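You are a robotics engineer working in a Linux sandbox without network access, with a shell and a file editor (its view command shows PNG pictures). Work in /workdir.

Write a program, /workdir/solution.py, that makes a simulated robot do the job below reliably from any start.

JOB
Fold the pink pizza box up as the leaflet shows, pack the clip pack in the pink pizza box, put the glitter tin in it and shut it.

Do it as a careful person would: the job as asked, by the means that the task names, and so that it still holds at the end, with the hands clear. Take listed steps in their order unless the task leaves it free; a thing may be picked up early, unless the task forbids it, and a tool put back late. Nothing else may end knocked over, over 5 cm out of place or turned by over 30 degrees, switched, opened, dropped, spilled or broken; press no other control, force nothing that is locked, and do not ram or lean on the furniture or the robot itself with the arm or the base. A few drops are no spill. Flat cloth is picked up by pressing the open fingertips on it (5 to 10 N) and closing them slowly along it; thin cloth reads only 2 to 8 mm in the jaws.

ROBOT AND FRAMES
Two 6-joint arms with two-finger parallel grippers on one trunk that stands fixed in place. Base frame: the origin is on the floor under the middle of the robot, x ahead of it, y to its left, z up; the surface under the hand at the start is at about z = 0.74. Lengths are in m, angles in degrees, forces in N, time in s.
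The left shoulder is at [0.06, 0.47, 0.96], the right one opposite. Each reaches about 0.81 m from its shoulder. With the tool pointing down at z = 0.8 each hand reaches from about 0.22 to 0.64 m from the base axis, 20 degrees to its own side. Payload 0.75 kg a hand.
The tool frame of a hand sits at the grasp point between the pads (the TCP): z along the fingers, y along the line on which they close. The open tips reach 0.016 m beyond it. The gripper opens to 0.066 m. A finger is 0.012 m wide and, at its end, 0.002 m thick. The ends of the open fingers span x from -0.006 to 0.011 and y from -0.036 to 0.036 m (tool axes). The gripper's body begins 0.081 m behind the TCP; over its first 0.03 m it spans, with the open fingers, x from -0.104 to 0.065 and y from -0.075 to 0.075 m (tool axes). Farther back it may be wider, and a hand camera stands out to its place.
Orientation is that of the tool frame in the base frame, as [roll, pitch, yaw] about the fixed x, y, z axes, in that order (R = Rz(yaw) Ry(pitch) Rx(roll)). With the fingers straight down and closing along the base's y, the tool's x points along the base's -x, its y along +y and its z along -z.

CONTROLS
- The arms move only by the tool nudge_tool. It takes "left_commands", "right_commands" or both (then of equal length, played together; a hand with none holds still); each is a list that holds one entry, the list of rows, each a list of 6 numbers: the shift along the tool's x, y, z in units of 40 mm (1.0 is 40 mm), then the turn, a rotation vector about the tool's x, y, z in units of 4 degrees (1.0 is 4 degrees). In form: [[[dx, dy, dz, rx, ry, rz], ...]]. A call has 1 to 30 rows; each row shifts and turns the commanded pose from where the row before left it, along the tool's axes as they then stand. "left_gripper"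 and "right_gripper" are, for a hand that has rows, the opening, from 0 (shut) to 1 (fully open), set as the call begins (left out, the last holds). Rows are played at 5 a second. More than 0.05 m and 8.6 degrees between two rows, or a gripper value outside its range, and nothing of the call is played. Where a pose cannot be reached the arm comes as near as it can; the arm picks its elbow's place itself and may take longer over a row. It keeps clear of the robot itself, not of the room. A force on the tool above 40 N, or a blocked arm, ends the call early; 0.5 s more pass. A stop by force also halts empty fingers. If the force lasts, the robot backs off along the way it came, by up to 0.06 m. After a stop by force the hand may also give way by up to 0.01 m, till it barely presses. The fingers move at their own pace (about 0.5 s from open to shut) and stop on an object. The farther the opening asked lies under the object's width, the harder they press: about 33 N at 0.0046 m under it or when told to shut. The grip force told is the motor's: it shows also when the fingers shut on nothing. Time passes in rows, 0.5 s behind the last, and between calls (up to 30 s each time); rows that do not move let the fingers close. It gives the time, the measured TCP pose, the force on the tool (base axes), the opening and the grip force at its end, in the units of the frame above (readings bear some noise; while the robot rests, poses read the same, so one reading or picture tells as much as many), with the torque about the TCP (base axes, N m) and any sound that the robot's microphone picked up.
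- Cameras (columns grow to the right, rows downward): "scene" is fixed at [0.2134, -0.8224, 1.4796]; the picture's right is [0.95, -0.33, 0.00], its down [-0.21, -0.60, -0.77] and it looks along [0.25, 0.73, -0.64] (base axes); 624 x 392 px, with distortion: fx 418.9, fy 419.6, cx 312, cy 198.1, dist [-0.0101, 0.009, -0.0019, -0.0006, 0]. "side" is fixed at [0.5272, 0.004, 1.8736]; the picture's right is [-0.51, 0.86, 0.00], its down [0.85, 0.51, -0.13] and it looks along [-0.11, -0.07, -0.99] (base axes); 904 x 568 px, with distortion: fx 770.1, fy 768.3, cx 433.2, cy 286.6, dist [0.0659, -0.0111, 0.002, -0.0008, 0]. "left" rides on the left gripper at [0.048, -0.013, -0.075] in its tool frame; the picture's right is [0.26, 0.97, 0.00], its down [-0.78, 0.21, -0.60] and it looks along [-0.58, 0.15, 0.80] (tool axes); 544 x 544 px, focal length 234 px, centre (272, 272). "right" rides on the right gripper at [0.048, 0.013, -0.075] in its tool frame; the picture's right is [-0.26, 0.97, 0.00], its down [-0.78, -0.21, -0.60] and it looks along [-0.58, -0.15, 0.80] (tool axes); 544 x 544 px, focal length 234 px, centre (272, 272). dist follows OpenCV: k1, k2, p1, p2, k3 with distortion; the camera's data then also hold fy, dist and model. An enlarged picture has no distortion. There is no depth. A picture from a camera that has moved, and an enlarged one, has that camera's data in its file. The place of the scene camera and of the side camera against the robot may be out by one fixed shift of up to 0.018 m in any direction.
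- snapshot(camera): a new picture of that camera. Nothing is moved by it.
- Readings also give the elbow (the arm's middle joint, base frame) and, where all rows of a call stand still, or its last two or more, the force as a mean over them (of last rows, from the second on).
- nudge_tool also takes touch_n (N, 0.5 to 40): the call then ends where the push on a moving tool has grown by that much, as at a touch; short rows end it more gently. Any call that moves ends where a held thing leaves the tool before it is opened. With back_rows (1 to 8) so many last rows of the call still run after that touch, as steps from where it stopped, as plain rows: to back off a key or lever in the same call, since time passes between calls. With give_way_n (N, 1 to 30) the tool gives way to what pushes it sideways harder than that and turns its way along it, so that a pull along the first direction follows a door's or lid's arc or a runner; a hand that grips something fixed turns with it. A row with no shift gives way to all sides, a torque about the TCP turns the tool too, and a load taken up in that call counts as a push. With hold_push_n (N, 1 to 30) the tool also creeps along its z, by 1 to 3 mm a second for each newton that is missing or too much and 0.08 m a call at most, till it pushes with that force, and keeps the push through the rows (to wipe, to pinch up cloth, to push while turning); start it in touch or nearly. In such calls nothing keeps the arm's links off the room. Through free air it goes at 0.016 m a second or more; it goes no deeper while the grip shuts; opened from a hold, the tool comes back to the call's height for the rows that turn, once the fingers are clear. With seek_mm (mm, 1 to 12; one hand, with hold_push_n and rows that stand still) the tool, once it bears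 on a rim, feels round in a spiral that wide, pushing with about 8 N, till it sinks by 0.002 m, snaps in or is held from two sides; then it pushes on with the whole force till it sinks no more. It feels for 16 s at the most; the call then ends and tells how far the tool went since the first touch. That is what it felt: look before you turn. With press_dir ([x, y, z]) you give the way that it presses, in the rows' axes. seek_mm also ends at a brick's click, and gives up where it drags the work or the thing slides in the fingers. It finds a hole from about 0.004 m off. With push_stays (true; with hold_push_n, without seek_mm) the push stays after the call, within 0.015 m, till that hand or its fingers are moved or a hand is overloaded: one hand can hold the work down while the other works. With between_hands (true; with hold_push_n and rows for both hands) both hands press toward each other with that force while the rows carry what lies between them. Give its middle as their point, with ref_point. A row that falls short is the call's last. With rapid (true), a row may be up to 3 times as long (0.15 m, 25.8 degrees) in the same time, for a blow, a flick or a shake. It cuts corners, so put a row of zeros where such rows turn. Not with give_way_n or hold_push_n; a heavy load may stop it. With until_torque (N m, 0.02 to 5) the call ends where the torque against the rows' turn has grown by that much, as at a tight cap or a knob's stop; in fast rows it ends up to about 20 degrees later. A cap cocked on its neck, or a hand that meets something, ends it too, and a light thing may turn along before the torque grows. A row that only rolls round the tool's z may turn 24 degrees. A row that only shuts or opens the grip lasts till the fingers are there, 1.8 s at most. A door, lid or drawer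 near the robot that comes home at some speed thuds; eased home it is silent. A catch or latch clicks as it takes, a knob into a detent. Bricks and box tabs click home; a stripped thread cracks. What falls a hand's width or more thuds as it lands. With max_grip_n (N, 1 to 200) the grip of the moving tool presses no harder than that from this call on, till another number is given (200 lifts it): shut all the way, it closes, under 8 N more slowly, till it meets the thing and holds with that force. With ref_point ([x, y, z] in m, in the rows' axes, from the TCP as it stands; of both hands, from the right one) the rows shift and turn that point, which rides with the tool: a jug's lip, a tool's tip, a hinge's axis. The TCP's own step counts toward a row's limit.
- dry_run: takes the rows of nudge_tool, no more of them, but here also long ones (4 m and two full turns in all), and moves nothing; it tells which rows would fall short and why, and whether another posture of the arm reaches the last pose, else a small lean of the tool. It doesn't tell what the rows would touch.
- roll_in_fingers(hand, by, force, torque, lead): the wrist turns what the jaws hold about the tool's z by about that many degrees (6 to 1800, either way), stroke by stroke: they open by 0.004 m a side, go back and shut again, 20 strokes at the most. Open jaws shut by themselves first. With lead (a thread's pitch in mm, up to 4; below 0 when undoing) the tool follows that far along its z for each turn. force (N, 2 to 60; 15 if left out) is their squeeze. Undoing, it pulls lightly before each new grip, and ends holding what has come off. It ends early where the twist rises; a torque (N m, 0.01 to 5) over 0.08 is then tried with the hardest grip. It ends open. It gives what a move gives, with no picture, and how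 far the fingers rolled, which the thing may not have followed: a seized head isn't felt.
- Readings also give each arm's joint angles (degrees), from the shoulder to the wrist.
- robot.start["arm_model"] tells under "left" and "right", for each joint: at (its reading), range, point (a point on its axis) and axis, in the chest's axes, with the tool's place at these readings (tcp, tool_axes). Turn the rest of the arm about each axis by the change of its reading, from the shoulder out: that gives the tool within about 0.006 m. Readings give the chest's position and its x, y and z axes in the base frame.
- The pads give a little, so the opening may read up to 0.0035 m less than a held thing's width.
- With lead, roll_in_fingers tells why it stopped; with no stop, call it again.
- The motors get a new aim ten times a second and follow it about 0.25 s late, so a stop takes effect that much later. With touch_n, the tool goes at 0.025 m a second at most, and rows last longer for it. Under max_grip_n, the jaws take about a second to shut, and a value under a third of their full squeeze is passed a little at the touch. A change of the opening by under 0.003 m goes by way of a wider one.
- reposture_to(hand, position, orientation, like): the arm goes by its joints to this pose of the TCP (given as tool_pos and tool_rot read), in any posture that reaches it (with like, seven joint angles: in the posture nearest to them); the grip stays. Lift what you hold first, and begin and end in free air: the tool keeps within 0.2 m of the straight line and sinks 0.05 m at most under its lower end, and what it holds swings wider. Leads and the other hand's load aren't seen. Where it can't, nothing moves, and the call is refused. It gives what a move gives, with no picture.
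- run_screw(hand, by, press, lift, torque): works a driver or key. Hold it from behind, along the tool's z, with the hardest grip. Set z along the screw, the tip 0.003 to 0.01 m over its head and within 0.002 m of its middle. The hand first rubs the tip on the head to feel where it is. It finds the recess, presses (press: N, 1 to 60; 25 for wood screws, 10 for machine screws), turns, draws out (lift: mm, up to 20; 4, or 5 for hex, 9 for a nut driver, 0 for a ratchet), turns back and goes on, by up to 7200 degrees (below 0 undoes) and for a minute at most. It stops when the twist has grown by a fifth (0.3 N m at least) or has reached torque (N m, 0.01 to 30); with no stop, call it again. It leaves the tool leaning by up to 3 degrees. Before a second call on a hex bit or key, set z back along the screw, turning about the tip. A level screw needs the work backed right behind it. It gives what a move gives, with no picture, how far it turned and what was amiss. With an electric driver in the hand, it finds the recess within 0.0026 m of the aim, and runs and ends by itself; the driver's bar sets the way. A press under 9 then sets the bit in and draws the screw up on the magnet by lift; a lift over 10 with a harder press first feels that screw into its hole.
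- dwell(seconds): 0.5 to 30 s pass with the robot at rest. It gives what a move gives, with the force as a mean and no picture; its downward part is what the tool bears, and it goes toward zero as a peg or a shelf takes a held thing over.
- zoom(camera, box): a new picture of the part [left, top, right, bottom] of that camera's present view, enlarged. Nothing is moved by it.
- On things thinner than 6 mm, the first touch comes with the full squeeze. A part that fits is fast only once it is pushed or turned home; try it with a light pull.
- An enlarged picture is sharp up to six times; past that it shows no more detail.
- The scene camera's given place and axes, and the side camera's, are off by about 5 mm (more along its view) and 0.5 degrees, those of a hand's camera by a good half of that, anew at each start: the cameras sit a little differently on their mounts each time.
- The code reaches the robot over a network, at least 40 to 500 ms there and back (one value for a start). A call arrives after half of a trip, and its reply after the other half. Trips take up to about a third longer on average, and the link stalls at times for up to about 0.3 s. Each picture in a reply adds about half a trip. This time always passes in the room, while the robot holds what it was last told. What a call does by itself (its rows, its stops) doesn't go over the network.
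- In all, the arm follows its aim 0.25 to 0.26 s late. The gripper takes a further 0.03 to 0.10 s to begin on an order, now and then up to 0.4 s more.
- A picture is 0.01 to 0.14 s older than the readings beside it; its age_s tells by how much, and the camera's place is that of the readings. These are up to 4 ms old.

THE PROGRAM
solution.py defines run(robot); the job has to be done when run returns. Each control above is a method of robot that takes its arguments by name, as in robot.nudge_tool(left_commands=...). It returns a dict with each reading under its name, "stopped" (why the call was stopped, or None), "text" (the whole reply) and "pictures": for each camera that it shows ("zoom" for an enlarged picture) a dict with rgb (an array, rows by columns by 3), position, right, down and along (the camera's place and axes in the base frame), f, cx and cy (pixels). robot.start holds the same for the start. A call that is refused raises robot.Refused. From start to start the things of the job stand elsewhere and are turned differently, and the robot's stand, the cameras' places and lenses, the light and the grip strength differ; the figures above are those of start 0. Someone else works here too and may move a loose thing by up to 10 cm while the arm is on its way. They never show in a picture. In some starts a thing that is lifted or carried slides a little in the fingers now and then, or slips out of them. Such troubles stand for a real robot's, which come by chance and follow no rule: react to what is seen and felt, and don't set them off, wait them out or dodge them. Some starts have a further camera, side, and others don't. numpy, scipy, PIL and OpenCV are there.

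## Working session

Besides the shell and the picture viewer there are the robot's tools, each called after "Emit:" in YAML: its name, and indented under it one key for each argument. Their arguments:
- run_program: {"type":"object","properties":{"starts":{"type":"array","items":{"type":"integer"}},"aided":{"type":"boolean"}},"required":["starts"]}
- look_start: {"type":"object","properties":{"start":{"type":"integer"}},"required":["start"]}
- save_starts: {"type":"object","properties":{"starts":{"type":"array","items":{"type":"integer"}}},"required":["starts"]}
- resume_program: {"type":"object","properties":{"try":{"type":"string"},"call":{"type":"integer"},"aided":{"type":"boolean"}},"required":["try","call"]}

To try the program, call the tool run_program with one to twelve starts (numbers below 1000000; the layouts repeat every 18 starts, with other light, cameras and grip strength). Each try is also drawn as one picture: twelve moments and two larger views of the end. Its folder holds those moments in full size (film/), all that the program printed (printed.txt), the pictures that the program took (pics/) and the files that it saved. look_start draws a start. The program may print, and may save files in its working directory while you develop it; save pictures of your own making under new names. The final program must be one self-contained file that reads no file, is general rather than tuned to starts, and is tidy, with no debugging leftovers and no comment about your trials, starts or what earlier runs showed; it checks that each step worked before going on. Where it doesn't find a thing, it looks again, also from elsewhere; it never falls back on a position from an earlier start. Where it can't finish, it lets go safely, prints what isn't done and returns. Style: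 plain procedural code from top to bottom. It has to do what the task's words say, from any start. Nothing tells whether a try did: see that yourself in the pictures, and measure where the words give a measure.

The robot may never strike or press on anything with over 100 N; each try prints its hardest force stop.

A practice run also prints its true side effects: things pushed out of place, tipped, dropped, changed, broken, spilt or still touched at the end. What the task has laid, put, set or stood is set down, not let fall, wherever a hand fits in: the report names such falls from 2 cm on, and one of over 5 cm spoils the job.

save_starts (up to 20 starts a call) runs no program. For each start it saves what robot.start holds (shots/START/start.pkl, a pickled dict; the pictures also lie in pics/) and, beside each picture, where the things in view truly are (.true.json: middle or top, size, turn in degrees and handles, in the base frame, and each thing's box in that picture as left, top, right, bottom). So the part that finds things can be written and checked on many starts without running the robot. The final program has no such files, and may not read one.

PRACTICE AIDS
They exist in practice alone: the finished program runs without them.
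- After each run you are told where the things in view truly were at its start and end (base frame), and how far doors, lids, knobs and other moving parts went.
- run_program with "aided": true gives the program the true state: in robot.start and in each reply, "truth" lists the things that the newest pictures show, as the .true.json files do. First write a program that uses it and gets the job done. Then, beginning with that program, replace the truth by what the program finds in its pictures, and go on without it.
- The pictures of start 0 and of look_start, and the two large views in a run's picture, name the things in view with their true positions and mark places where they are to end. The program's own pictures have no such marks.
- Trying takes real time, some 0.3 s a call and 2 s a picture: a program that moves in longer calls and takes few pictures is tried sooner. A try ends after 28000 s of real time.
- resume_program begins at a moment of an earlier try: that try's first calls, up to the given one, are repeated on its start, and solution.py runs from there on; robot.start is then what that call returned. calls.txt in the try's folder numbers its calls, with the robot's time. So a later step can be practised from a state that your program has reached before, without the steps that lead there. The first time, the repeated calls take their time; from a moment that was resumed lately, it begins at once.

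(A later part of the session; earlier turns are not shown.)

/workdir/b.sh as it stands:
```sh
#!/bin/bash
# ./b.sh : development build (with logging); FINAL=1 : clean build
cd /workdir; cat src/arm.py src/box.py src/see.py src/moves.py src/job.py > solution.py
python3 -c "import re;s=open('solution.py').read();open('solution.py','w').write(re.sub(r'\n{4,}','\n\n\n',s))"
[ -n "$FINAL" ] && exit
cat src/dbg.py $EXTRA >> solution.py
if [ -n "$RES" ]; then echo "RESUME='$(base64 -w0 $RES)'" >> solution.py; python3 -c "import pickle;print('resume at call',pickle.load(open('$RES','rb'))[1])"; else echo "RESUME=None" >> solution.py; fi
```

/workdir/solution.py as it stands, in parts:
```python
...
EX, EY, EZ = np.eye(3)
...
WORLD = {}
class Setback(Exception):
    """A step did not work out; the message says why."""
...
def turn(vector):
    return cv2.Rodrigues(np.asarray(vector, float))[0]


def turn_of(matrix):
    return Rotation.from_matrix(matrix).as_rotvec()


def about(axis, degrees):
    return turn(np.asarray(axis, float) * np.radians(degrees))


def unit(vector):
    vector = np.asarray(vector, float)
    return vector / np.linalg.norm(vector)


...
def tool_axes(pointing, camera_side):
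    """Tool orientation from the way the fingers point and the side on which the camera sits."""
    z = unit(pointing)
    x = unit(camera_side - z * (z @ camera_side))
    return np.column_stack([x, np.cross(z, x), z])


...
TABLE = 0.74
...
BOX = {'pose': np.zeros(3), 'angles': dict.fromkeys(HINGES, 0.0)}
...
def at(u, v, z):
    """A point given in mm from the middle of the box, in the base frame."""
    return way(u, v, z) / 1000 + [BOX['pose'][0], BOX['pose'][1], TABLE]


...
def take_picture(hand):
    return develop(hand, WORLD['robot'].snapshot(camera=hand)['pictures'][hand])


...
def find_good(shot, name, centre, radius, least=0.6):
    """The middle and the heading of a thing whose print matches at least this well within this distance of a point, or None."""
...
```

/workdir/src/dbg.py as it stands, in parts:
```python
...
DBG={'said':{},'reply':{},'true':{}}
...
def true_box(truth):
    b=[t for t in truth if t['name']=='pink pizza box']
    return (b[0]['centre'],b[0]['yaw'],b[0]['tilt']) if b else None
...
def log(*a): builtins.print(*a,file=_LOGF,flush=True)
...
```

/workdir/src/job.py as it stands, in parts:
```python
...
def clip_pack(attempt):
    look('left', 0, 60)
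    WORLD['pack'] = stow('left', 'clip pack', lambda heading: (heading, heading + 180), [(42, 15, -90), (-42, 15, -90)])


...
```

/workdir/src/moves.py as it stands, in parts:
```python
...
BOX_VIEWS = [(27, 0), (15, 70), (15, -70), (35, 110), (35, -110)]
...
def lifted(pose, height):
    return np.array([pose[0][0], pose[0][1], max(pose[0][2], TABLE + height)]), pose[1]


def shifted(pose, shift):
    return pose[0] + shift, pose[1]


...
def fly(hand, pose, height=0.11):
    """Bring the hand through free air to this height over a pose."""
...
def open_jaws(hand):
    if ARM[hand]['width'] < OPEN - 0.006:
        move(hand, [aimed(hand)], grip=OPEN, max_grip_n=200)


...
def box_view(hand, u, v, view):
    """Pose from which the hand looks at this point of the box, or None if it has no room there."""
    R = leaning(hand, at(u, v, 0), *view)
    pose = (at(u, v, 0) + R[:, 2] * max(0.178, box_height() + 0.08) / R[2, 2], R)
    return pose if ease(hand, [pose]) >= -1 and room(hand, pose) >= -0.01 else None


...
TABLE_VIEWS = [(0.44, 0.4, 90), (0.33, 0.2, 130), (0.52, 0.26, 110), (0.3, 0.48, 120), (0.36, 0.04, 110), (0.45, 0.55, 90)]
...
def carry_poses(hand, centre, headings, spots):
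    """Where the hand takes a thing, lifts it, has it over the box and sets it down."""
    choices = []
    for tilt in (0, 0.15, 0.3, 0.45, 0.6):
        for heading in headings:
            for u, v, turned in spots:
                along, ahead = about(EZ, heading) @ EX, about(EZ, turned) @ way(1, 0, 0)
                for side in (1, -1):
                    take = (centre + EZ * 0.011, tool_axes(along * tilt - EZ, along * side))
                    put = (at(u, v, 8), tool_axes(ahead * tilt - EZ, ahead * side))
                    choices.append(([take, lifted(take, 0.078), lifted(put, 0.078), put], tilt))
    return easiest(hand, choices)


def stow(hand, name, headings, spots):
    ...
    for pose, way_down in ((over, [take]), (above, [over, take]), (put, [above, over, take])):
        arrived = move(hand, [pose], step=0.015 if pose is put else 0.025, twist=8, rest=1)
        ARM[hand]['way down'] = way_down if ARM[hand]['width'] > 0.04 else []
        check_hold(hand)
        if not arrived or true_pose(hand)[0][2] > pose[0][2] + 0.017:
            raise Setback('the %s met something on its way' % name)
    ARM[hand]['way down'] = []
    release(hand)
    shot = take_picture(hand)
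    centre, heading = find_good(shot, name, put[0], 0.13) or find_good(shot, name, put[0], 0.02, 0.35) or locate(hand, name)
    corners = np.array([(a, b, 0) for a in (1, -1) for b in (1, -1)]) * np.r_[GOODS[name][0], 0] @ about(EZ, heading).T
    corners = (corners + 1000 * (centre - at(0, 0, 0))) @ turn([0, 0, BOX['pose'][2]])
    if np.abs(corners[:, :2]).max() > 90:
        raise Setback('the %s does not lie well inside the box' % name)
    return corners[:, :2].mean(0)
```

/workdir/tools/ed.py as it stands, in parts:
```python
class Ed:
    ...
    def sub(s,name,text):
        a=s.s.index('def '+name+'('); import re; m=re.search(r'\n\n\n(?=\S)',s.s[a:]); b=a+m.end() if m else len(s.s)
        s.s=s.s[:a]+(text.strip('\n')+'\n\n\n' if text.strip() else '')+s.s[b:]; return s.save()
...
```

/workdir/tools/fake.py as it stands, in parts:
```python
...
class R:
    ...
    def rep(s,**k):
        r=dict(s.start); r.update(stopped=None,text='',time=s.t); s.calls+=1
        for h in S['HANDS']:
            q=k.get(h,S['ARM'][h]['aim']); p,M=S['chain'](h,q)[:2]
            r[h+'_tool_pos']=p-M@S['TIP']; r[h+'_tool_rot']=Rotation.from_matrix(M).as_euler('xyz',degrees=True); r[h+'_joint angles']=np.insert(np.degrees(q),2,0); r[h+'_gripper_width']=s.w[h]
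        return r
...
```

```bash
cd /workdir && python3 - <<'E'
import sys; sys.path.insert(0,'tools')
from ed import Ed
e=Ed('src/moves.py')
e.sub('locate','''
def locate(hand, name, packed=False):
    """The middle and the heading of a thing, wherever it lies in the box or on this hand's side of the table."""
    inside, outside = [(box_view(hand, 0, 20, view), at(0, 0, 0), 0.13) for view in BOX_VIEWS[:3]], []
    for x, y, bearing in TABLE_VIEWS:
        side, point = about(EZ, bearing) @ EX, np.array([x, y, TABLE + 0.26])
        outside.append(((point, tool_axes(-side * 0.15 - EZ, side)), point - side * 0.08, 0.33))
    for pose, centre, radius in inside + outside if packed else outside[:2] + inside + outside[2:]:
        if pose:
            fly(hand, pose)
            open_jaws(hand)
            found = find_good(take_picture(hand), name, centre, radius)
            if found:
                return found
    raise Setback('the %s is not found' % name)


def near_wall(point):
    u, v, _ = np.abs((point - at(0, 0, 0)) @ turn([0, 0, BOX['pose'][2]]))
    return abs(max(u - 0.101, v - 0.104)) < 0.012
''')
e.rep('''                    choices.append(([take, lifted(take, 0.078), lifted(put, 0.078), put], tilt))''',
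'''                    cramped = any(near_wall(centre + take[1][:, 1] * finger) for finger in (-0.036, 0.036))
                    choices.append(([take, lifted(take, 0.078), lifted(put, 0.078), put], tilt + cramped))''')
e.rep('''    shot = take_picture(hand)
    centre, heading = find_good(shot, name, put[0], 0.13) or find_good(shot, name, put[0], 0.02, 0.35) or locate(hand, name)
''','''    found = find_good(take_picture(hand), name, put[0], 0.13, 0.35)
    centre, heading = found if found and np.linalg.norm((found[0] - put[0])[:2]) < 0.015 else locate(hand, name, packed=True)
''')
Ed('src/job.py').rep('[(42, 15, -90), (-42, 15, -90)]','[(42, 5, -90), (-42, 5, -90)]')
E
cat > dev/inject.py <<'E'

# ---- injected displacements, to test the recovery (development only)
import os
_carry,_hold=carry_poses,check_hold
PLAN={0:[('clip pack','shift',.038)],1:[('clip pack','shift',-.038)],2:[('clip pack','drop',.5)],3:[('clip pack','drop',1.0)],
      5:[('glitter tin','drop',.5)],6:[('glitter tin','drop',1.0)],7:[('clip pack','shift',.048),('glitter tin','shift',.012)],8:[('clip pack','drop',.85)],9:[('glitter tin','drop',.85)],10:[('clip pack','drop',0.05),('glitter tin','drop',0.05)],11:[('clip pack','shift',-.048)]}
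POS={0:(384,-129),1:(315,-177),2:(344,-98),3:(416,-98),5:(259,-37),6:(391,-77),7:(438,-91),8:(286,-103),9:(368,-97),10:(468,-133),4:(376,-162),11:(357,-105)}
_stow,_move=stow,move
def stow(hand,name,headings,spots):
    if 'todo' not in DBG:
        b=true_box(WORLD['robot'].start['truth']); k=min(POS,key=lambda k:np.hypot(*(np.array(b[0][:2])*1000-POS[k]))); DBG['todo']=list(PLAN.get(k,[])); log('INJECT',k,DBG['todo'])
    mine=[t for t in DBG['todo'] if t[0]==name]; DBG['now']=mine[0] if mine else None
    if mine: DBG['todo'].remove(mine[0])
    return _stow(hand,name,headings,spots)
def carry_poses(hand,*a):
    c=DBG['carry']=_carry(hand,*a); return c
def move(hand,poses,**k):
    now=DBG.get('now'); c=DBG.get('carry')
    if now and c:
        if now[1]=='shift' and poses[-1] is c[0]:
            d=unit(c[0][1][:,0]*[1,1,0])*now[2]; poses=[shifted(p,d) for p in poses]
            if k.get('grip')==0: DBG['now']=None
        elif now[1]=='drop' and poses[-1] is c[2]:
            f=now[2]; mid=(c[1][0]+(c[2][0]-c[1][0])*f,turn(turn_of(c[2][1]@c[1][1].T)*f)@c[1][1]); DBG['now']=None
            _move(hand,[mid],**{**k,'rest':0}); _move(hand,[mid],grip=.06); _move(hand,[mid],grip=0); log('DROPPED')
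    return _move(hand,poses,**k)
E
EXTRA=dev/inject.py ./b.sh && tail -5 solution.py && timeout 500 python3 tools/fake.py 107 2>&1 | tail -12; cat tools/fake.py | head -40
```

```text
        elif now[1]=='drop' and poses[-1] is c[2]:
            f=now[2]; mid=(c[1][0]+(c[2][0]-c[1][0])*f,turn(turn_of(c[2][1]@c[1][1].T)*f)@c[1][1]); DBG['now']=None
            _move(hand,[mid],**{**k,'rest':0}); _move(hand,[mid],grip=.06); _move(hand,[mid],grip=0); log('DROPPED')
    return _move(hand,poses,**k)
RESUME=None
The box is folded, packed and shut.
fake ok t=595 calls=425
 TIGHT right press_tabs 28 room 7 ease 1.00

# kinematic stand-in: catches reach errors and typos before a real run
import glob,sys,pickle,json,runpy,os,numpy as np
from scipy.spatial.transform import Rotation
n=int(sys.argv[1]) if len(sys.argv)>1 else 17
O=os.environ.get('OUT','/tmp/fake'); os.makedirs(O,exist_ok=True); os.chdir(O)
S={}; exec(compile(open('/workdir/solution.py').read(),'solution.py','exec'),S)
class R:
    fake=True
    class Refused(Exception): pass
    def __init__(s):
        s.start=pickle.load(open(f'/workdir/shots/{n}/start.pkl','rb'))
        s.start['truth']=list({t['name']:t for g in glob.glob(f'/workdir/shots/{n}/pics/*.true.json') for t in json.load(open(g))['things']}.values()); s.w={'left':.066,'right':.066}; s.t=0; s.calls=0
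    def rep(s,**k):
        r=dict(s.start); r.update(stopped=None,text='',time=s.t); s.calls+=1
        for h in S['HANDS']:
            q=k.get(h,S['ARM'][h]['aim']); p,M=S['chain'](h,q)[:2]
            r[h+'_tool_pos']=p-M@S['TIP']; r[h+'_tool_rot']=Rotation.from_matrix(M).as_euler('xyz',degrees=True); r[h+'_joint angles']=np.insert(np.degrees(q),2,0); r[h+'_gripper_width']=s.w[h]
        return r
    def reposture_to(s,hand,position,orientation,like): s.t+=1.5; return s.rep(**{hand:np.radians(np.delete(like,2))})
    def nudge_tool(s,**k):
        for h in S['HANDS']:
            if h+'_commands' in k:
                a=np.array(k[h+'_commands'][0]); m=len(a); f=3 if k.get('rapid') else 1
                assert (np.linalg.norm(a[:,:3],axis=1)*.04).max()<.05*f and (np.linalg.norm(a[:,3:],axis=1)*4).max()<8.6*f,('row too long',h,np.abs(a).max(0))
            if h+'_gripper' in k: s.w[h]=max(k[h+'_gripper']*.066,{None:0,'floor':0,'near':.002,'far':.002,'front':.0085}.get(S['ARM'][h]['holds'],.05))
        s.t+=m*.2+.7; return s.rep()
    def dwell(s,seconds): s.t+=seconds; return s.rep()
    def snapshot(s,camera): return {'pictures':{camera:s.start['pictures'][camera]}}
    def zoom(s,camera,box): return {'pictures':{'zoom':s.start['pictures'][camera]}}
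from scipy.spatial import cKDTree
import cv2,traceback
def grid(x,y,z,d=12):
    g=np.stack(np.meshgrid(*[np.linspace(a,b,int(abs(b-a)/d)+2) for a,b in(x,y,z)]),-1).reshape(-1,3); return g*[1,1,-1]/1000
BODY=np.vstack([grid((-30,25),(-76,76),(88,117)),grid((25,62),(-28,28),(88,112)),grid((-125,-45),(-27,27),(110,155)),grid((-45,32),(-32,32),(117,216))])
def fing(w):
    return np.array([(x,s*y,-b) for b in range(25,90,8) for x in(max(-31,-5-.384*b),0,min(24,5+.22*b)) for y in(w*500+.1*b,w*500+min(26,2+.41*b)) for s in(1,-1)])/1000
PP={}
for k,v in S['PANELS'].items():
    P=np.array(v[3],np.float32); g=np.stack(np.meshgrid(*[np.linspace(a,b,int((b-a)/7)+2) for a,b in zip(P.min(0),P.max(0))]),-1).reshape(-1,2)
    g=np.array([q for q in g if cv2.pointPolygonTest(P,tuple(map(float,q)),True)>-.1]); PP[k]=np.c_[g,np.full(len(g),1.5)]
```

Emit:
run_program:
  starts: [300,301,302,303,304,305,306,307,308,309,310,311]
  aided: true

```text
start 300: the program ran to its end; ended at 758 s after 524 calls; force stops 2, the hardest at 46 N; side effects: none; picture: runs/045_start300/film.png
truly, at the start (base frame, m): pink pizza box middle [0.384, -0.129, 0.741], turned 151.0 degrees; clip pack middle [0.544, 0.259, 0.754], turned -33.0 degrees; pink pizza box inside top [0.383, -0.131, 0.743], turned 151.0 degrees; glitter tin middle [0.469, 0.159, 0.754], turned -47.0 degrees; goods tray middle [0.511, 0.215, 0.745], turned -37.0 degrees; pink pizza box right front ear middle [0.339, 0.048, 0.741], turned to 0.0 degrees (shut 90.0, open 0.0); pink pizza box right side middle [0.274, -0.067, 0.741], turned to 0.0 degrees (shut 90.0, open 0.0); pink pizza box inner wall middle [0.475, 0.034, 0.741], turned to 0.0 degrees (shut 90.0, open 0.0); pink pizza box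 wall top middle [0.462, 0.01, 0.741], turned to -0.0 degrees (shut 90.0, open 0.0); pink pizza box back wall middle [0.32, -0.244, 0.741], turned to -0.0 degrees (shut 90.0, open 0.0); pink pizza box right back ear middle [0.21, -0.182, 0.741], turned to 0.0 degrees (shut 90.0, open 0.0); pink pizza box front wall middle [0.448, -0.015, 0.741], turned to -0.0 degrees (shut 90.0, open 0.0); pink pizza box left side middle [0.494, -0.191, 0.741], turned to 0.0 degrees (shut 90.0, open 0.0); pink pizza box left back ear middle [0.43, -0.305, 0.741], turned to 0.0 degrees (shut 90.0, open 0.0); pink pizza box left front ear middle [0.558, -0.075, 0.741], turned to -0.0 degrees (shut 90.0, open 0.0); pink pizza box lid middle [0.258, -0.354, 0.741], turned to -0.0 degrees (shut 90.0, open 0.0)
truly, at the end (base frame, m): pink pizza box middle [0.397, -0.085, 0.741], turned -178.0 degrees; clip pack middle [0.354, -0.123, 0.753], turned -179.0 degrees; pink pizza box wall top middle [0.393, 0.018, 0.791], turned to 80.9 degrees (shut 90.0, open 0.0); pink pizza box right front ear middle [0.32, 0.015, 0.766], turned to 89.6 degrees (shut 90.0, open 0.0); pink pizza box front wall middle [0.392, 0.021, 0.766], turned to 89.5 degrees (shut 90.0, open 0.0); pink pizza box inner wall middle [0.393, 0.014, 0.768], turned to 98.1 degrees (shut 90.0, open 0.0); pink pizza box lid flap middle [0.393, 0.01, 0.764], turned to 86.3 degrees (shut 90.0, open 0.0); goods tray middle [0.51, 0.215, 0.745], turned -37.0 degrees; pink pizza box right back ear middle [0.327, -0.192, 0.766], turned to 89.5 degrees (shut 90.0, open 0.0); pink pizza box left front ear middle [0.465, 0.021, 0.766], turned to 89.6 degrees (shut 90.0, open 0.0); pink pizza box back wall middle [0.401, -0.193,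 0.766], turned to 88.3 degrees (shut 90.0, open 0.0); pink pizza box left back ear middle [0.475, -0.186, 0.766], turned to 89.5 degrees (shut 90.0, open 0.0); pink pizza box lid middle [0.397, -0.092, 0.787], turned to 93.6 degrees (shut 90.0, open 0.0); pink pizza box right side middle [0.295, -0.089, 0.766], turned to 89.7 degrees (shut 90.0, open 0.0); pink pizza box right lid wing middle [0.3, -0.093, 0.768], turned to 89.9 degrees (shut 90.0, open 0.0); pink pizza box left side middle [0.498, -0.081, 0.766], turned to 89.5 degrees (shut 90.0, open 0.0)
truly, parts that move: pink pizza box right front ear turns from 90 (shut) to 0 (open) degrees: 0 at the start, -43.8 to 171.3 on the way, 89.6 at the end; pink pizza box right side turns from 90 (shut) to 0 (open) degrees: 0 at the start, 0 to 152.9 on the way, 89.7 at the end; pink pizza box inner wall turns from 90 (shut) to 0 (open) degrees: 0 at the start, 0 to 109.5 on the way, 98.1 at the end; pink pizza box wall top turns from 90 (shut) to 0 (open) degrees: -0 at the start, -0.7 to 98.5 on the way, 80.9 at the end; pink pizza box back wall turns from 90 (shut) to 0 (open) degrees: -0 at the start, -0.3 to 90.6 on the way, 88.3 at the end; pink pizza box right back ear turns from 90 (shut) to 0 (open) degrees: 0 at the start, -44.2 to 171.9 on the way, 89.5 at the end; pink pizza box front wall turns from 90 (shut) to 0 (open) degrees: -0 at the start, -0.5 to 90.6 on the way, 89.5 at the end; pink pizza box left side turns from 90 (shut) to 0 (open) degrees: 0 at the start, 0 to 148.3 on the way, 89.5 at the end
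The box is folded, packed and shut.

start 301: the program ran to its end; ended at 827 s after 565 calls; force stops 4, the hardest at 44 N; side effects: none; picture: runs/045_start301/film.png
truly, at the start (base frame, m): pink pizza box middle [0.315, -0.177, 0.741], turned -169.0 degrees; clip pack middle [0.421, 0.137, 0.754], turned -143.0 degrees; pink pizza box inside top [0.315, -0.178, 0.743], turned -169.0 degrees; glitter tin middle [0.352, 0.241, 0.754], turned -157.0 degrees; goods tray middle [0.391, 0.182, 0.745], turned -147.0 degrees; pink pizza box front wall middle [0.289, -0.048, 0.741], turned to -0.0 degrees (shut 90.0, open 0.0); pink pizza box wall top middle [0.284, -0.021, 0.741], turned to -0.0 degrees (shut 90.0, open 0.0); pink pizza box left side middle [0.438, -0.152, 0.741], turned to 0.0 degrees (shut 90.0, open 0.0); pink pizza box left front ear middle [0.412, -0.022, 0.741], turned to -0.0 degrees (shut 90.0, open 0.0); pink pizza box inner wall middle [0.278, 0.006, 0.741], turned to 0.0 degrees (shut 90.0, open 0.0); pink pizza box right side middle [0.191, -0.201, 0.741], turned to 0.0 degrees (shut 90.0, open 0.0); pink pizza box back wall middle [0.341, -0.305, 0.741], turned to -0.0 degrees (shut 90.0, open 0.0); pink pizza box left back ear middle [0.464, -0.28, 0.741], turned to 0.0 degrees (shut 90.0, open 0.0); pink pizza box right back ear middle [0.217, -0.33, 0.741], turned to 0.0 degrees (shut 90.0, open 0.0); pink pizza box lid middle [0.365, -0.429, 0.741], turned to 0.0 degrees (shut 90.0, open 0.0); pink pizza box left lid wing middle [0.48, -0.409, 0.741], turned to 0.0 degrees (shut 90.0, open 0.0)
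truly, at the end (base frame, m): pink pizza box middle [0.392, -0.09, 0.741], turned -177.0 degrees; clip pack middle [0.351, -0.09, 0.753], turned -178.0 degrees; pink pizza box inside top [0.392, -0.092, 0.743], turned -177.0 degrees; glitter tin middle [0.431, -0.053, 0.753], turned -82.0 degrees; goods tray middle [0.39, 0.184, 0.745], turned -147.0 degrees; pink pizza box wall top middle [0.388, 0.013, 0.791], turned to 84.8 degrees (shut 90.0, open 0.0); pink pizza box right front ear middle [0.315, 0.01, 0.766], turned to 89.6 degrees (shut 90.0, open 0.0); pink pizza box front wall middle [0.387, 0.017, 0.766], turned to 89.4 degrees (shut 90.0, open 0.0); pink pizza box inner wall middle [0.388, 0.01, 0.767], turned to 94.3 degrees (shut 90.0, open 0.0); pink pizza box lid flap middle [0.388, 0.006, 0.764], turned to 88.6 degrees (shut 90.0, open 0.0); pink pizza box right back ear middle [0.323, -0.197, 0.766], turned to 89.6 degrees (shut 90.0, open 0.0); pink pizza box back wall middle [0.397, -0.196, 0.766], turned to 90.0 degrees (shut 90.0, open 0.0); pink pizza box left front ear middle [0.46, 0.017, 0.766], turned to 89.6 degrees (shut 90.0, open 0.0); pink pizza box left back ear middle [0.471, -0.19, 0.766], turned to 89.6 degrees (shut 90.0, open 0.0); pink pizza box lid middle [0.392, -0.095, 0.787], turned to 91.7 degrees (shut 90.0, open 0.0); pink pizza box right side middle [0.291, -0.095, 0.766], turned to 89.5 degrees (shut 90.0, open 0.0)
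truly, parts that move: pink pizza box front wall turns from 90 (shut) to 0 (open) degrees: -0 at the start, -0.6 to 91 on the way, 89.4 at the end; pink pizza box wall top turns from 90 (shut) to 0 (open) degrees: -0 at the start, -0.4 to 98.7 on the way, 84.8 at the end; pink pizza box left side turns from 90 (shut) to 0 (open) degrees: 0 at the start, 0 to 147.4 on the way, 89.9 at the end; pink pizza box left front ear turns from 90 (shut) to 0 (open) degrees: -0 at the start, -26.1 to 165.3 on the way, 89.6 at the end; pink pizza box inner wall turns from 90 (shut) to 0 (open) degrees: 0 at the start, 0 to 109.7 on the way, 94.3 at the end; pink pizza box right side turns from 90 (shut) to 0 (open) degrees: 0 at the start, 0 to 150.3 on the way, 89.5 at the end; pink pizza box back wall turns from 90 (shut) to 0 (open) degrees: -0 at the start, -0.5 to 90.6 on the way, 90 at the end; pink pizza box left back ear turns from 90 (shut) to 0 (open) degrees: 0 at the start, -26.4 to 172 on the way, 89.6 at the end
Setback at packing the clip pack: the clip pack does not lie well inside the box.
The box is folded, packed and shut.

start 302: the program ran to its end; ended at 906 s after 586 calls; force stops 3, the hardest at 41 N; side effects: none; picture: runs/045_start302/film.png
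truly, at the start (base frame, m): pink pizza box middle [0.344, -0.098, 0.741], turned 172.0 degrees; clip pack middle [0.412, 0.201, 0.754], turned 103.0 degrees; pink pizza box inside top [0.344, -0.1, 0.743], turned 172.0 degrees; glitter tin middle [0.535, 0.221, 0.754], turned 89.0 degrees; pink pizza box right side middle [0.219, -0.081, 0.741], turned to 0.0 degrees (shut 90.0, open 0.0); pink pizza box front wall middle [0.363, 0.032, 0.741], turned to -0.0 degrees (shut 90.0, open 0.0); pink pizza box left side middle [0.469, -0.116, 0.741], turned to 0.0 degrees (shut 90.0, open 0.0); pink pizza box inner wall middle [0.37, 0.086, 0.741], turned to 0.0 degrees (shut 90.0, open 0.0); goods tray middle [0.466, 0.21, 0.745], turned 99.0 degrees; pink pizza box back wall middle [0.326, -0.228, 0.741], turned to -0.0 degrees (shut 90.0, open 0.0); pink pizza box wall top middle [0.366, 0.059, 0.741], turned to -0.0 degrees (shut 90.0, open 0.0); pink pizza box right front ear middle [0.238, 0.05, 0.741], turned to -0.0 degrees (shut 90.0, open 0.0); pink pizza box left front ear middle [0.488, 0.015, 0.741], turned to -0.0 degrees (shut 90.0, open 0.0); pink pizza box right back ear middle [0.201, -0.21, 0.741], turned to 0.0 degrees (shut 90.0, open 0.0); pink pizza box left back ear middle [0.451, -0.245, 0.741], turned to 0.0 degrees (shut 90.0, open 0.0); pink pizza box lid middle [0.308, -0.353, 0.741], turned to 0.0 degrees (shut 90.0, open 0.0)
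truly, at the end (base frame, m): pink pizza box middle [0.393, -0.092, 0.741], turned -176.0 degrees; clip pack middle [0.354, -0.104, 0.753], turned 179.0 degrees; pink pizza box inside top [0.393, -0.094, 0.743], turned -176.0 degrees; glitter tin middle [0.434, -0.056, 0.753], turned 123.0 degrees; goods tray middle [0.466, 0.21, 0.745], turned 99.0 degrees; pink pizza box wall top middle [0.387, 0.011, 0.791], turned to 81.8 degrees (shut 90.0, open 0.0); pink pizza box front wall middle [0.387, 0.014, 0.766], turned to 89.5 degrees (shut 90.0, open 0.0); pink pizza box inner wall middle [0.387, 0.007, 0.767], turned to 97.3 degrees (shut 90.0, open 0.0); pink pizza box right back ear middle [0.326, -0.2, 0.766], turned to 89.6 degrees (shut 90.0, open 0.0); pink pizza box lid flap middle [0.387, 0.004, 0.765], turned to 88.7 degrees (shut 90.0, open 0.0); pink pizza box back wall middle [0.4, -0.199, 0.766], turned to 90.0 degrees (shut 90.0, open 0.0); pink pizza box left front ear middle [0.459, 0.015, 0.766], turned to 89.6 degrees (shut 90.0, open 0.0); pink pizza box left back ear middle [0.474, -0.191, 0.766], turned to 89.6 degrees (shut 90.0, open 0.0); pink pizza box lid middle [0.394, -0.097, 0.788], turned to 91.6 degrees (shut 90.0, open 0.0); pink pizza box right side middle [0.292, -0.098, 0.766], turned to 90.3 degrees (shut 90.0, open 0.0); pink pizza box right lid wing middle [0.297, -0.1, 0.768], turned to 90.5 degrees (shut 90.0, open 0.0)
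truly, parts that move: pink pizza box right side turns from 90 (shut) to 0 (open) degrees: 0 at the start, 0 to 160 on the way, 90.3 at the end; pink pizza box front wall turns from 90 (shut) to 0 (open) degrees: -0 at the start, -0.1 to 90.5 on the way, 89.5 at the end; pink pizza box left side turns from 90 (shut) to 0 (open) degrees: 0 at the start, 0 to 149 on the way, 89.8 at the end; pink pizza box inner wall turns from 90 (shut) to 0 (open) degrees: 0 at the start, 0 to 108.4 on the way, 97.3 at the end; pink pizza box back wall turns from 90 (shut) to 0 (open) degrees: -0 at the start, -0.2 to 90.6 on the way, 90 at the end; pink pizza box wall top turns from 90 (shut) to 0 (open) degrees: -0 at the start, -0.4 to 97.7 on the way, 81.8 at the end; pink pizza box right front ear turns from 90 (shut) to 0 (open) degrees: -0 at the start, -74.4 to 169.2 on the way, 89.6 at the end; pink pizza box left front ear turns from 90 (shut) to 0 (open) degrees: -0 at the start, -28.2 to 169.4 on the way, 89.6 at the end
Setback at packing the clip pack: the left hand has no hold on the clip pack.
The box is folded, packed and shut.

start 303: the program ran to its end; ended at 868 s after 575 calls; force stops 5, the hardest at 46 N; side effects: clip pack was dropped, not set down; clip pack was let fall 6 cm into its place; picture: runs/045_start303/film.png
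truly, at the start (base frame, m): pink pizza box middle [0.416, -0.098, 0.741], turned 167.0 degrees; clip pack middle [0.368, 0.289, 0.754], turned 97.0 degrees; pink pizza box inside top [0.416, -0.1, 0.743], turned 167.0 degrees; glitter tin middle [0.492, 0.296, 0.754], turned 83.0 degrees; pink pizza box right side middle [0.293, -0.07, 0.741], turned to 0.0 degrees (shut 90.0, open 0.0); pink pizza box right front ear middle [0.323, 0.059, 0.741], turned to -0.0 degrees (shut 90.0, open 0.0); pink pizza box front wall middle [0.446, 0.029, 0.741], turned to -0.0 degrees (shut 90.0, open 0.0); pink pizza box wall top middle [0.452, 0.057, 0.741], turned to -0.0 degrees (shut 90.0, open 0.0); pink pizza box right back ear middle [0.264, -0.198, 0.741], turned to 0.0 degrees (shut 90.0, open 0.0); pink pizza box inner wall middle [0.458, 0.083, 0.741], turned to 0.0 degrees (shut 90.0, open 0.0); pink pizza box back wall middle [0.387, -0.226, 0.741], turned to -0.0 degrees (shut 90.0, open 0.0); goods tray middle [0.423, 0.292, 0.745], turned 93.0 degrees; pink pizza box left side middle [0.539, -0.127, 0.741], turned to 0.0 degrees (shut 90.0, open 0.0); pink pizza box left front ear middle [0.569, 0.002, 0.741], turned to -0.0 degrees (shut 90.0, open 0.0); pink pizza box left back ear middle [0.51, -0.254, 0.741], turned to 0.0 degrees (shut 90.0, open 0.0); pink pizza box right lid wing middle [0.245, -0.326, 0.741], turned to 0.0 degrees (shut 90.0, open 0.0)
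truly, at the end (base frame, m): pink pizza box middle [0.386, -0.091, 0.741], turned -178.0 degrees; clip pack middle [0.346, -0.089, 0.753], turned -177.0 degrees; glitter tin middle [0.422, -0.055, 0.753], turned 161.0 degrees; goods tray middle [0.423, 0.292, 0.745], turned 93.0 degrees; pink pizza box wall top middle [0.382, 0.012, 0.791], turned to 82.0 degrees (shut 90.0, open 0.0); pink pizza box right front ear middle [0.31, 0.009, 0.766], turned to 89.6 degrees (shut 90.0, open 0.0); pink pizza box front wall middle [0.381, 0.016, 0.766], turned to 89.5 degrees (shut 90.0, open 0.0); pink pizza box inner wall middle [0.382, 0.008, 0.767], turned to 97.1 degrees (shut 90.0, open 0.0); pink pizza box lid flap middle [0.382, 0.005, 0.764], turned to 88.8 degrees (shut 90.0, open 0.0); pink pizza box right back ear middle [0.317, -0.198, 0.765], turned to 89.7 degrees (shut 90.0, open 0.0); pink pizza box back wall middle [0.391, -0.198, 0.766], turned to 90.2 degrees (shut 90.0, open 0.0); pink pizza box left front ear middle [0.454, 0.015, 0.766], turned to 89.6 degrees (shut 90.0, open 0.0); pink pizza box left back ear middle [0.465, -0.191, 0.766], turned to 89.7 degrees (shut 90.0, open 0.0); pink pizza box lid middle [0.386, -0.096, 0.787], turned to 91.5 degrees (shut 90.0, open 0.0); pink pizza box right side middle [0.285, -0.096, 0.766], turned to 91.0 degrees (shut 90.0, open 0.0); pink pizza box right lid wing middle [0.289, -0.097, 0.768], turned to 90.7 degrees (shut 90.0, open 0.0)
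truly, parts that move: pink pizza box right side turns from 90 (shut) to 0 (open) degrees: 0 at the start, 0 to 160.8 on the way, 91 at the end; pink pizza box right front ear turns from 90 (shut) to 0 (open) degrees: -0 at the start, -78 to 172 on the way, 89.6 at the end; pink pizza box front wall turns from 90 (shut) to 0 (open) degrees: -0 at the start, -0.8 to 90.6 on the way, 89.5 at the end; pink pizza box wall top turns from 90 (shut) to 0 (open) degrees: -0 at the start, -0.4 to 98 on the way, 82 at the end; pink pizza box right back ear turns from 90 (shut) to 0 (open) degrees: 0 at the start, -78.1 to 170.5 on the way, 89.7 at the end; pink pizza box inner wall turns from 90 (shut) to 0 (open) degrees: 0 at the start, 0 to 109.8 on the way, 97.1 at the end; pink pizza box back wall turns from 90 (shut) to 0 (open) degrees: -0 at the start, -0.2 to 90.6 on the way, 90.2 at the end; pink pizza box left side turns from 90 (shut) to 0 (open) degrees: 0 at the start, 0 to 148.5 on the way, 89.4 at the end
Setback at packing the clip pack: the left hand has no hold on the clip pack.
The box is folded, packed and shut.

start 304: the program ran to its end; ended at 898 s after 558 calls; force stops 6, the hardest at 44 N; side effects: none; picture: runs/045_start304/film.png
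truly, at the start (base frame, m): pink pizza box middle [0.259, -0.037, 0.741], turned 179.0 degrees; clip pack middle [0.476, 0.237, 0.754], turned -119.0 degrees; pink pizza box inside top [0.259, -0.039, 0.743], turned 179.0 degrees; glitter tin middle [0.372, 0.306, 0.754], turned -133.0 degrees; pink pizza box left side middle [0.385, -0.04, 0.741], turned to 0.0 degrees (shut 90.0, open 0.0); pink pizza box left back ear middle [0.383, -0.17, 0.741], turned to 0.0 degrees (shut 90.0, open 0.0); pink pizza box back wall middle [0.257, -0.169, 0.741], turned to -0.0 degrees (shut 90.0, open 0.0); pink pizza box left front ear middle [0.387, 0.093, 0.741], turned to -0.0 degrees (shut 90.0, open 0.0); pink pizza box front wall middle [0.261, 0.094, 0.741], turned to -0.0 degrees (shut 90.0, open 0.0); pink pizza box wall top middle [0.262, 0.122, 0.741], turned to -0.0 degrees (shut 90.0, open 0.0); goods tray middle [0.43, 0.267, 0.745], turned -123.0 degrees; pink pizza box inner wall middle [0.262, 0.149, 0.741], turned to 0.0 degrees (shut 90.0, open 0.0); pink pizza box left lid wing middle [0.371, -0.3, 0.741], turned to 0.0 degrees (shut 90.0, open 0.0); pink pizza box lid middle [0.255, -0.295, 0.741], turned to 0.0 degrees (shut 90.0, open 0.0); box leaflet middle [0.695, -0.137, 0.873], turned -84.0 degrees; pink pizza box lid flap middle [0.252, -0.416, 0.741], turned to 0.0 degrees (shut 90.0, open 0.0)
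truly, at the end (base frame, m): pink pizza box middle [0.393, -0.094, 0.741], turned -178.0 degrees; clip pack middle [0.352, -0.094, 0.753], turned 1.0 degrees; glitter tin middle [0.437, -0.063, 0.753], turned -19.0 degrees; goods tray middle [0.43, 0.267, 0.745], turned -123.0 degrees; pink pizza box wall top middle [0.39, 0.01, 0.791], turned to 84.2 degrees (shut 90.0, open 0.0); pink pizza box front wall middle [0.39, 0.013, 0.766], turned to 89.4 degrees (shut 90.0, open 0.0); pink pizza box inner wall middle [0.39, 0.006, 0.767], turned to 94.9 degrees (shut 90.0, open 0.0); pink pizza box right back ear middle [0.322, -0.199, 0.766], turned to 89.6 degrees (shut 90.0, open 0.0); pink pizza box lid flap middle [0.39, 0.002, 0.767], turned to 88.7 degrees (shut 90.0, open 0.0); pink pizza box back wall middle [0.396, -0.2, 0.766], turned to 89.5 degrees (shut 90.0, open 0.0); pink pizza box left front ear middle [0.462, 0.012, 0.766], turned to 89.6 degrees (shut 90.0, open 0.0); pink pizza box left back ear middle [0.469, -0.195, 0.766], turned to 89.6 degrees (shut 90.0, open 0.0); pink pizza box lid middle [0.393, -0.099, 0.789], turned to 91.4 degrees (shut 90.0, open 0.0); pink pizza box right lid wing middle [0.296, -0.099, 0.769], turned to 91.6 degrees (shut 90.0, open 0.0); pink pizza box right side middle [0.291, -0.096, 0.766], turned to 90.4 degrees (shut 90.0, open 0.0); pink pizza box left lid wing middle [0.49, -0.093, 0.769], turned to 90.0 degrees (shut 90.0, open 0.0)
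truly, parts that move: pink pizza box left side turns from 90 (shut) to 0 (open) degrees: 0 at the start, 0 to 150.5 on the way, 90.4 at the end; pink pizza box left back ear turns from 90 (shut) to 0 (open) degrees: 0 at the start, -35.2 to 168.5 on the way, 89.6 at the end; pink pizza box back wall turns from 90 (shut) to 0 (open) degrees: -0 at the start, -0.3 to 90.6 on the way, 89.5 at the end; pink pizza box left front ear turns from 90 (shut) to 0 (open) degrees: -0 at the start, -34.6 to 172 on the way, 89.6 at the end; pink pizza box front wall turns from 90 (shut) to 0 (open) degrees: -0 at the start, -0.8 to 90.6 on the way, 89.4 at the end; pink pizza box wall top turns from 90 (shut) to 0 (open) degrees: -0 at the start, -0.6 to 98.1 on the way, 84.2 at the end; pink pizza box inner wall turns from 90 (shut) to 0 (open) degrees: 0 at the start, 0 to 111 on the way, 94.9 at the end; pink pizza box left lid wing turns from 90 (shut) to 0 (open) degrees: 0 at the start, 0 to 166.3 on the way, 90 at the end
Setback at putting in the glitter tin: the left hand has no hold on the glitter tin.
The box is folded, packed and shut.

start 305: the program ran to its end; ended at 821 s after 559 calls; force stops 4, the hardest at 42 N; side effects: glitter tin was dropped, not set down; glitter tin was let fall 5 cm into its place; picture: runs/045_start305/film.png
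truly, at the start (base frame, m): pink pizza box middle [0.391, -0.077, 0.741], turned 179.0 degrees; clip pack middle [0.44, 0.299, 0.754], turned -63.0 degrees; pink pizza box inside top [0.391, -0.079, 0.743], turned 179.0 degrees; glitter tin middle [0.325, 0.251, 0.754], turned -77.0 degrees; goods tray middle [0.39, 0.278, 0.745], turned -67.0 degrees; pink pizza box inner wall middle [0.392, 0.109, 0.741], turned to 0.0 degrees (shut 90.0, open 0.0); pink pizza box wall top middle [0.392, 0.082, 0.741], turned to -0.0 degrees (shut 90.0, open 0.0); pink pizza box front wall middle [0.392, 0.054, 0.741], turned to -0.0 degrees (shut 90.0, open 0.0); pink pizza box right front ear middle [0.266, 0.056, 0.741], turned to -0.0 degrees (shut 90.0, open 0.0); pink pizza box right side middle [0.265, -0.076, 0.741], turned to 0.0 degrees (shut 90.0, open 0.0); pink pizza box left front ear middle [0.518, 0.054, 0.741], turned to -0.0 degrees (shut 90.0, open 0.0); pink pizza box right back ear middle [0.264, -0.207, 0.741], turned to 0.0 degrees (shut 90.0, open 0.0); pink pizza box back wall middle [0.39, -0.208, 0.741], turned to -0.0 degrees (shut 90.0, open 0.0); pink pizza box left side middle [0.517, -0.078, 0.741], turned to 0.0 degrees (shut 90.0, open 0.0); pink pizza box right lid wing middle [0.272, -0.337, 0.741], turned to 0.0 degrees (shut 90.0, open 0.0); pink pizza box left back ear middle [0.516, -0.209, 0.741], turned to 0.0 degrees (shut 90.0, open 0.0)
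truly, at the end (base frame, m): pink pizza box middle [0.397, -0.095, 0.741], turned -177.0 degrees; clip pack middle [0.354, -0.096, 0.753], turned -178.0 degrees; pink pizza box inside top [0.397, -0.097, 0.743], turned -177.0 degrees; glitter tin middle [0.439, -0.062, 0.753], turned -12.0 degrees; goods tray middle [0.39, 0.278, 0.745], turned -67.0 degrees; pink pizza box wall top middle [0.392, 0.008, 0.791], turned to 81.8 degrees (shut 90.0, open 0.0); pink pizza box right front ear middle [0.32, 0.004, 0.765], turned to 89.6 degrees (shut 90.0, open 0.0); pink pizza box front wall middle [0.392, 0.011, 0.766], turned to 89.5 degrees (shut 90.0, open 0.0); pink pizza box inner wall middle [0.392, 0.004, 0.767], turned to 97.2 degrees (shut 90.0, open 0.0); pink pizza box lid flap middle [0.392, 0.001, 0.764], turned to 88.7 degrees (shut 90.0, open 0.0); pink pizza box back wall middle [0.403, -0.202, 0.766], turned to 90.2 degrees (shut 90.0, open 0.0); pink pizza box left front ear middle [0.464, 0.012, 0.766], turned to 89.6 degrees (shut 90.0, open 0.0); pink pizza box left back ear middle [0.477, -0.195, 0.766], turned to 89.7 degrees (shut 90.0, open 0.0); pink pizza box lid middle [0.398, -0.1, 0.787], turned to 91.6 degrees (shut 90.0, open 0.0); pink pizza box right side middle [0.297, -0.101, 0.766], turned to 91.1 degrees (shut 90.0, open 0.0); pink pizza box right lid wing middle [0.302, -0.103, 0.768], turned to 93.1 degrees (shut 90.0, open 0.0)
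truly, parts that move: pink pizza box inner wall turns from 90 (shut) to 0 (open) degrees: 0 at the start, 0 to 109.9 on the way, 97.2 at the end; pink pizza box wall top turns from 90 (shut) to 0 (open) degrees: -0 at the start, -0.5 to 98.6 on the way, 81.8 at the end; pink pizza box front wall turns from 90 (shut) to 0 (open) degrees: -0 at the start, -0.2 to 90.6 on the way, 89.5 at the end; pink pizza box right front ear turns from 90 (shut) to 0 (open) degrees: -0 at the start, -75.3 to 171.9 on the way, 89.6 at the end; pink pizza box right side turns from 90 (shut) to 0 (open) degrees: 0 at the start, 0 to 160.6 on the way, 91.1 at the end; pink pizza box left front ear turns from 90 (shut) to 0 (open) degrees: -0 at the start, -26.2 to 166.1 on the way, 89.6 at the end; pink pizza box right back ear turns from 90 (shut) to 0 (open) degrees: 0 at the start, -75.3 to 172 on the way, 89.7 at the end; pink pizza box back wall turns from 90 (shut) to 0 (open) degrees: -0 at the start, -0.3 to 90.6 on the way, 90.2 at the end
Setback at putting in the glitter tin: the left hand has no hold on the glitter tin.
The box is folded, packed and shut.

start 306: the program ran to its end; ended at 1022 s after 591 calls; force stops 2, the hardest at 44 N; side effects: none; picture: runs/045_start306/film.png
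truly, at the start (base frame, m): pink pizza box middle [0.438, -0.091, 0.741], turned -156.0 degrees; clip pack middle [0.485, 0.324, 0.754], turned -71.0 degrees; pink pizza box inside top [0.439, -0.092, 0.743], turned -156.0 degrees; glitter tin middle [0.364, 0.292, 0.754], turned -85.0 degrees; pink pizza box inner wall middle [0.362, 0.079, 0.741], turned to 0.0 degrees (shut 90.0, open 0.0); pink pizza box right side middle [0.323, -0.142, 0.741], turned to 0.0 degrees (shut 90.0, open 0.0); pink pizza box right front ear middle [0.269, -0.021, 0.741], turned to -0.0 degrees (shut 90.0, open 0.0); pink pizza box wall top middle [0.373, 0.054, 0.741], turned to -0.0 degrees (shut 90.0, open 0.0); pink pizza box front wall middle [0.384, 0.029, 0.741], turned to -0.0 degrees (shut 90.0, open 0.0); goods tray middle [0.431, 0.31, 0.745], turned -75.0 degrees; pink pizza box left front ear middle [0.499, 0.082, 0.741], turned to -0.0 degrees (shut 90.0, open 0.0); pink pizza box right back ear middle [0.376, -0.262, 0.741], turned to 0.0 degrees (shut 90.0, open 0.0); pink pizza box back wall middle [0.492, -0.211, 0.741], turned to -0.0 degrees (shut 90.0, open 0.0); pink pizza box left side middle [0.553, -0.039, 0.741], turned to 0.0 degrees (shut 90.0, open 0.0); pink pizza box left back ear middle [0.606, -0.159, 0.741], turned to 0.0 degrees (shut 90.0, open 0.0); pink pizza box right lid wing middle [0.438, -0.376, 0.741], turned to 0.0 degrees (shut 90.0, open 0.0)
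truly, at the end (base frame, m): pink pizza box middle [0.39, -0.092, 0.741], turned -178.0 degrees; clip pack middle [0.351, -0.09, 0.753], turned -178.0 degrees; pink pizza box inside top [0.39, -0.093, 0.743], turned -178.0 degrees; glitter tin middle [0.44, -0.066, 0.753], turned -11.0 degrees; goods tray middle [0.431, 0.31, 0.745], turned -75.0 degrees; pink pizza box wall top middle [0.386, 0.012, 0.791], turned to 80.9 degrees (shut 90.0, open 0.0); pink pizza box right front ear middle [0.314, 0.009, 0.766], turned to 89.6 degrees (shut 90.0, open 0.0); pink pizza box front wall middle [0.386, 0.015, 0.766], turned to 89.5 degrees (shut 90.0, open 0.0); pink pizza box inner wall middle [0.386, 0.008, 0.768], turned to 98.1 degrees (shut 90.0, open 0.0); pink pizza box lid flap middle [0.386, 0.004, 0.766], turned to 88.6 degrees (shut 90.0, open 0.0); pink pizza box right back ear middle [0.321, -0.198, 0.766], turned to 89.6 degrees (shut 90.0, open 0.0); pink pizza box back wall middle [0.395, -0.198, 0.766], turned to 89.7 degrees (shut 90.0, open 0.0); pink pizza box left front ear middle [0.458, 0.015, 0.766], turned to 89.6 degrees (shut 90.0, open 0.0); pink pizza box left back ear middle [0.469, -0.192, 0.766], turned to 89.6 degrees (shut 90.0, open 0.0); pink pizza box lid middle [0.391, -0.097, 0.788], turned to 91.6 degrees (shut 90.0, open 0.0); pink pizza box right side middle [0.289, -0.096, 0.766], turned to 90.2 degrees (shut 90.0, open 0.0)
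truly, parts that move: pink pizza box inner wall turns from 90 (shut) to 0 (open) degrees: 0 at the start, 0 to 108.8 on the way, 98.1 at the end; pink pizza box right side turns from 90 (shut) to 0 (open) degrees: 0 at the start, 0 to 160.6 on the way, 90.2 at the end; pink pizza box right front ear turns from 90 (shut) to 0 (open) degrees: -0 at the start, -76.6 to 172 on the way, 89.6 at the end; pink pizza box wall top turns from 90 (shut) to 0 (open) degrees: -0 at the start, -0.5 to 97.9 on the way, 80.9 at the end; pink pizza box front wall turns from 90 (shut) to 0 (open) degrees: -0 at the start, -0.3 to 90.6 on the way, 89.5 at the end; pink pizza box left front ear turns from 90 (shut) to 0 (open) degrees: -0 at the start, -32.9 to 171.6 on the way, 89.6 at the end; pink pizza box right back ear turns from 90 (shut) to 0 (open) degrees: 0 at the start, -76.6 to 171.1 on the way, 89.6 at the end; pink pizza box back wall turns from 90 (shut) to 0 (open) degrees: -0 at the start, -0.6 to 90.6 on the way, 89.7 at the end
Setback at packing the clip pack: the clip pack does not lie well inside the box.
The box is folded, packed and shut.

start 307: the program ran to its end; ended at 1012 s after 648 calls; force stops 1, the hardest at 40 N; side effects: none; picture: runs/045_start307/film.png
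truly, at the start (base frame, m): pink pizza box middle [0.286, -0.103, 0.741], turned 168.0 degrees; clip pack middle [0.366, 0.236, 0.754], turned 136.0 degrees; pink pizza box inside top [0.286, -0.105, 0.743], turned 168.0 degrees; glitter tin middle [0.459, 0.32, 0.754], turned 122.0 degrees; pink pizza box front wall middle [0.313, 0.025, 0.741], turned to -0.0 degrees (shut 90.0, open 0.0); pink pizza box right side middle [0.163, -0.077, 0.741], turned to 0.0 degrees (shut 90.0, open 0.0); pink pizza box wall top middle [0.319, 0.053, 0.741], turned to -0.0 degrees (shut 90.0, open 0.0); pink pizza box left side middle [0.41, -0.129, 0.741], turned to 0.0 degrees (shut 90.0, open 0.0); pink pizza box right front ear middle [0.19, 0.052, 0.741], turned to -0.0 degrees (shut 90.0, open 0.0); pink pizza box inner wall middle [0.325, 0.079, 0.741], turned to 0.0 degrees (shut 90.0, open 0.0); pink pizza box back wall middle [0.259, -0.232, 0.741], turned to -0.0 degrees (shut 90.0, open 0.0); pink pizza box left front ear middle [0.437, 0.0, 0.741], turned to -0.0 degrees (shut 90.0, open 0.0); pink pizza box right back ear middle [0.136, -0.205, 0.741], turned to 0.0 degrees (shut 90.0, open 0.0); goods tray middle [0.406, 0.273, 0.745], turned 132.0 degrees; pink pizza box left back ear middle [0.383, -0.257, 0.741], turned to 0.0 degrees (shut 90.0, open 0.0); pink pizza box lid middle [0.233, -0.355, 0.741], turned to 0.0 degrees (shut 90.0, open 0.0)
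truly, at the end (base frame, m): pink pizza box middle [0.399, -0.094, 0.741], turned -177.0 degrees; clip pack middle [0.355, -0.088, 0.753], turned -175.0 degrees; glitter tin middle [0.436, -0.058, 0.753], turned -157.0 degrees; goods tray middle [0.406, 0.273, 0.745], turned 132.0 degrees; pink pizza box wall top middle [0.393, 0.01, 0.791], turned to 81.1 degrees (shut 90.0, open 0.0); pink pizza box right front ear middle [0.321, 0.006, 0.766], turned to 89.6 degrees (shut 90.0, open 0.0); pink pizza box front wall middle [0.393, 0.013, 0.766], turned to 89.5 degrees (shut 90.0, open 0.0); pink pizza box inner wall middle [0.393, 0.006, 0.767], turned to 98.0 degrees (shut 90.0, open 0.0); pink pizza box right back ear middle [0.331, -0.201, 0.766], turned to 89.7 degrees (shut 90.0, open 0.0); pink pizza box lid flap middle [0.393, 0.002, 0.764], turned to 88.7 degrees (shut 90.0, open 0.0); pink pizza box back wall middle [0.405, -0.2, 0.766], turned to 90.2 degrees (shut 90.0, open 0.0); pink pizza box left front ear middle [0.465, 0.013, 0.766], turned to 89.6 degrees (shut 90.0, open 0.0); pink pizza box lid middle [0.399, -0.099, 0.787], turned to 91.6 degrees (shut 90.0, open 0.0); pink pizza box right side middle [0.297, -0.099, 0.766], turned to 90.1 degrees (shut 90.0, open 0.0); pink pizza box right lid wing middle [0.303, -0.101, 0.768], turned to 92.2 degrees (shut 90.0, open 0.0); pink pizza box left lid wing middle [0.495, -0.091, 0.768], turned to 92.9 degrees (shut 90.0, open 0.0)
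truly, parts that move: pink pizza box front wall turns from 90 (shut) to 0 (open) degrees: -0 at the start, -0.8 to 90.6 on the way, 89.5 at the end; pink pizza box right side turns from 90 (shut) to 0 (open) degrees: 0 at the start, 0 to 148.7 on the way, 90.1 at the end; pink pizza box wall top turns from 90 (shut) to 0 (open) degrees: -0 at the start, -0.5 to 98.4 on the way, 81.1 at the end; pink pizza box left side turns from 90 (shut) to 0 (open) degrees: 0 at the start, 0 to 150 on the way, 89.6 at the end; pink pizza box right front ear turns from 90 (shut) to 0 (open) degrees: -0 at the start, -29.4 to 172 on the way, 89.6 at the end; pink pizza box inner wall turns from 90 (shut) to 0 (open) degrees: 0 at the start, 0 to 109.5 on the way, 98 at the end; pink pizza box back wall turns from 90 (shut) to 0 (open) degrees: -0 at the start, -0.4 to 90.6 on the way, 90.2 at the end; pink pizza box left front ear turns from 90 (shut) to 0 (open) degrees: -0 at the start, -32.1 to 167.9 on the way, 89.6 at the end
Setback at packing the clip pack: the left hand has no hold on the clip pack.
The box is folded, packed and shut.

start 308: the program ran to its end; ended at 861 s after 575 calls; force stops 3, the hardest at 43 N; side effects: glitter tin was dropped, not set down; glitter tin was let fall 5 cm into its place; picture: runs/045_start308/film.png
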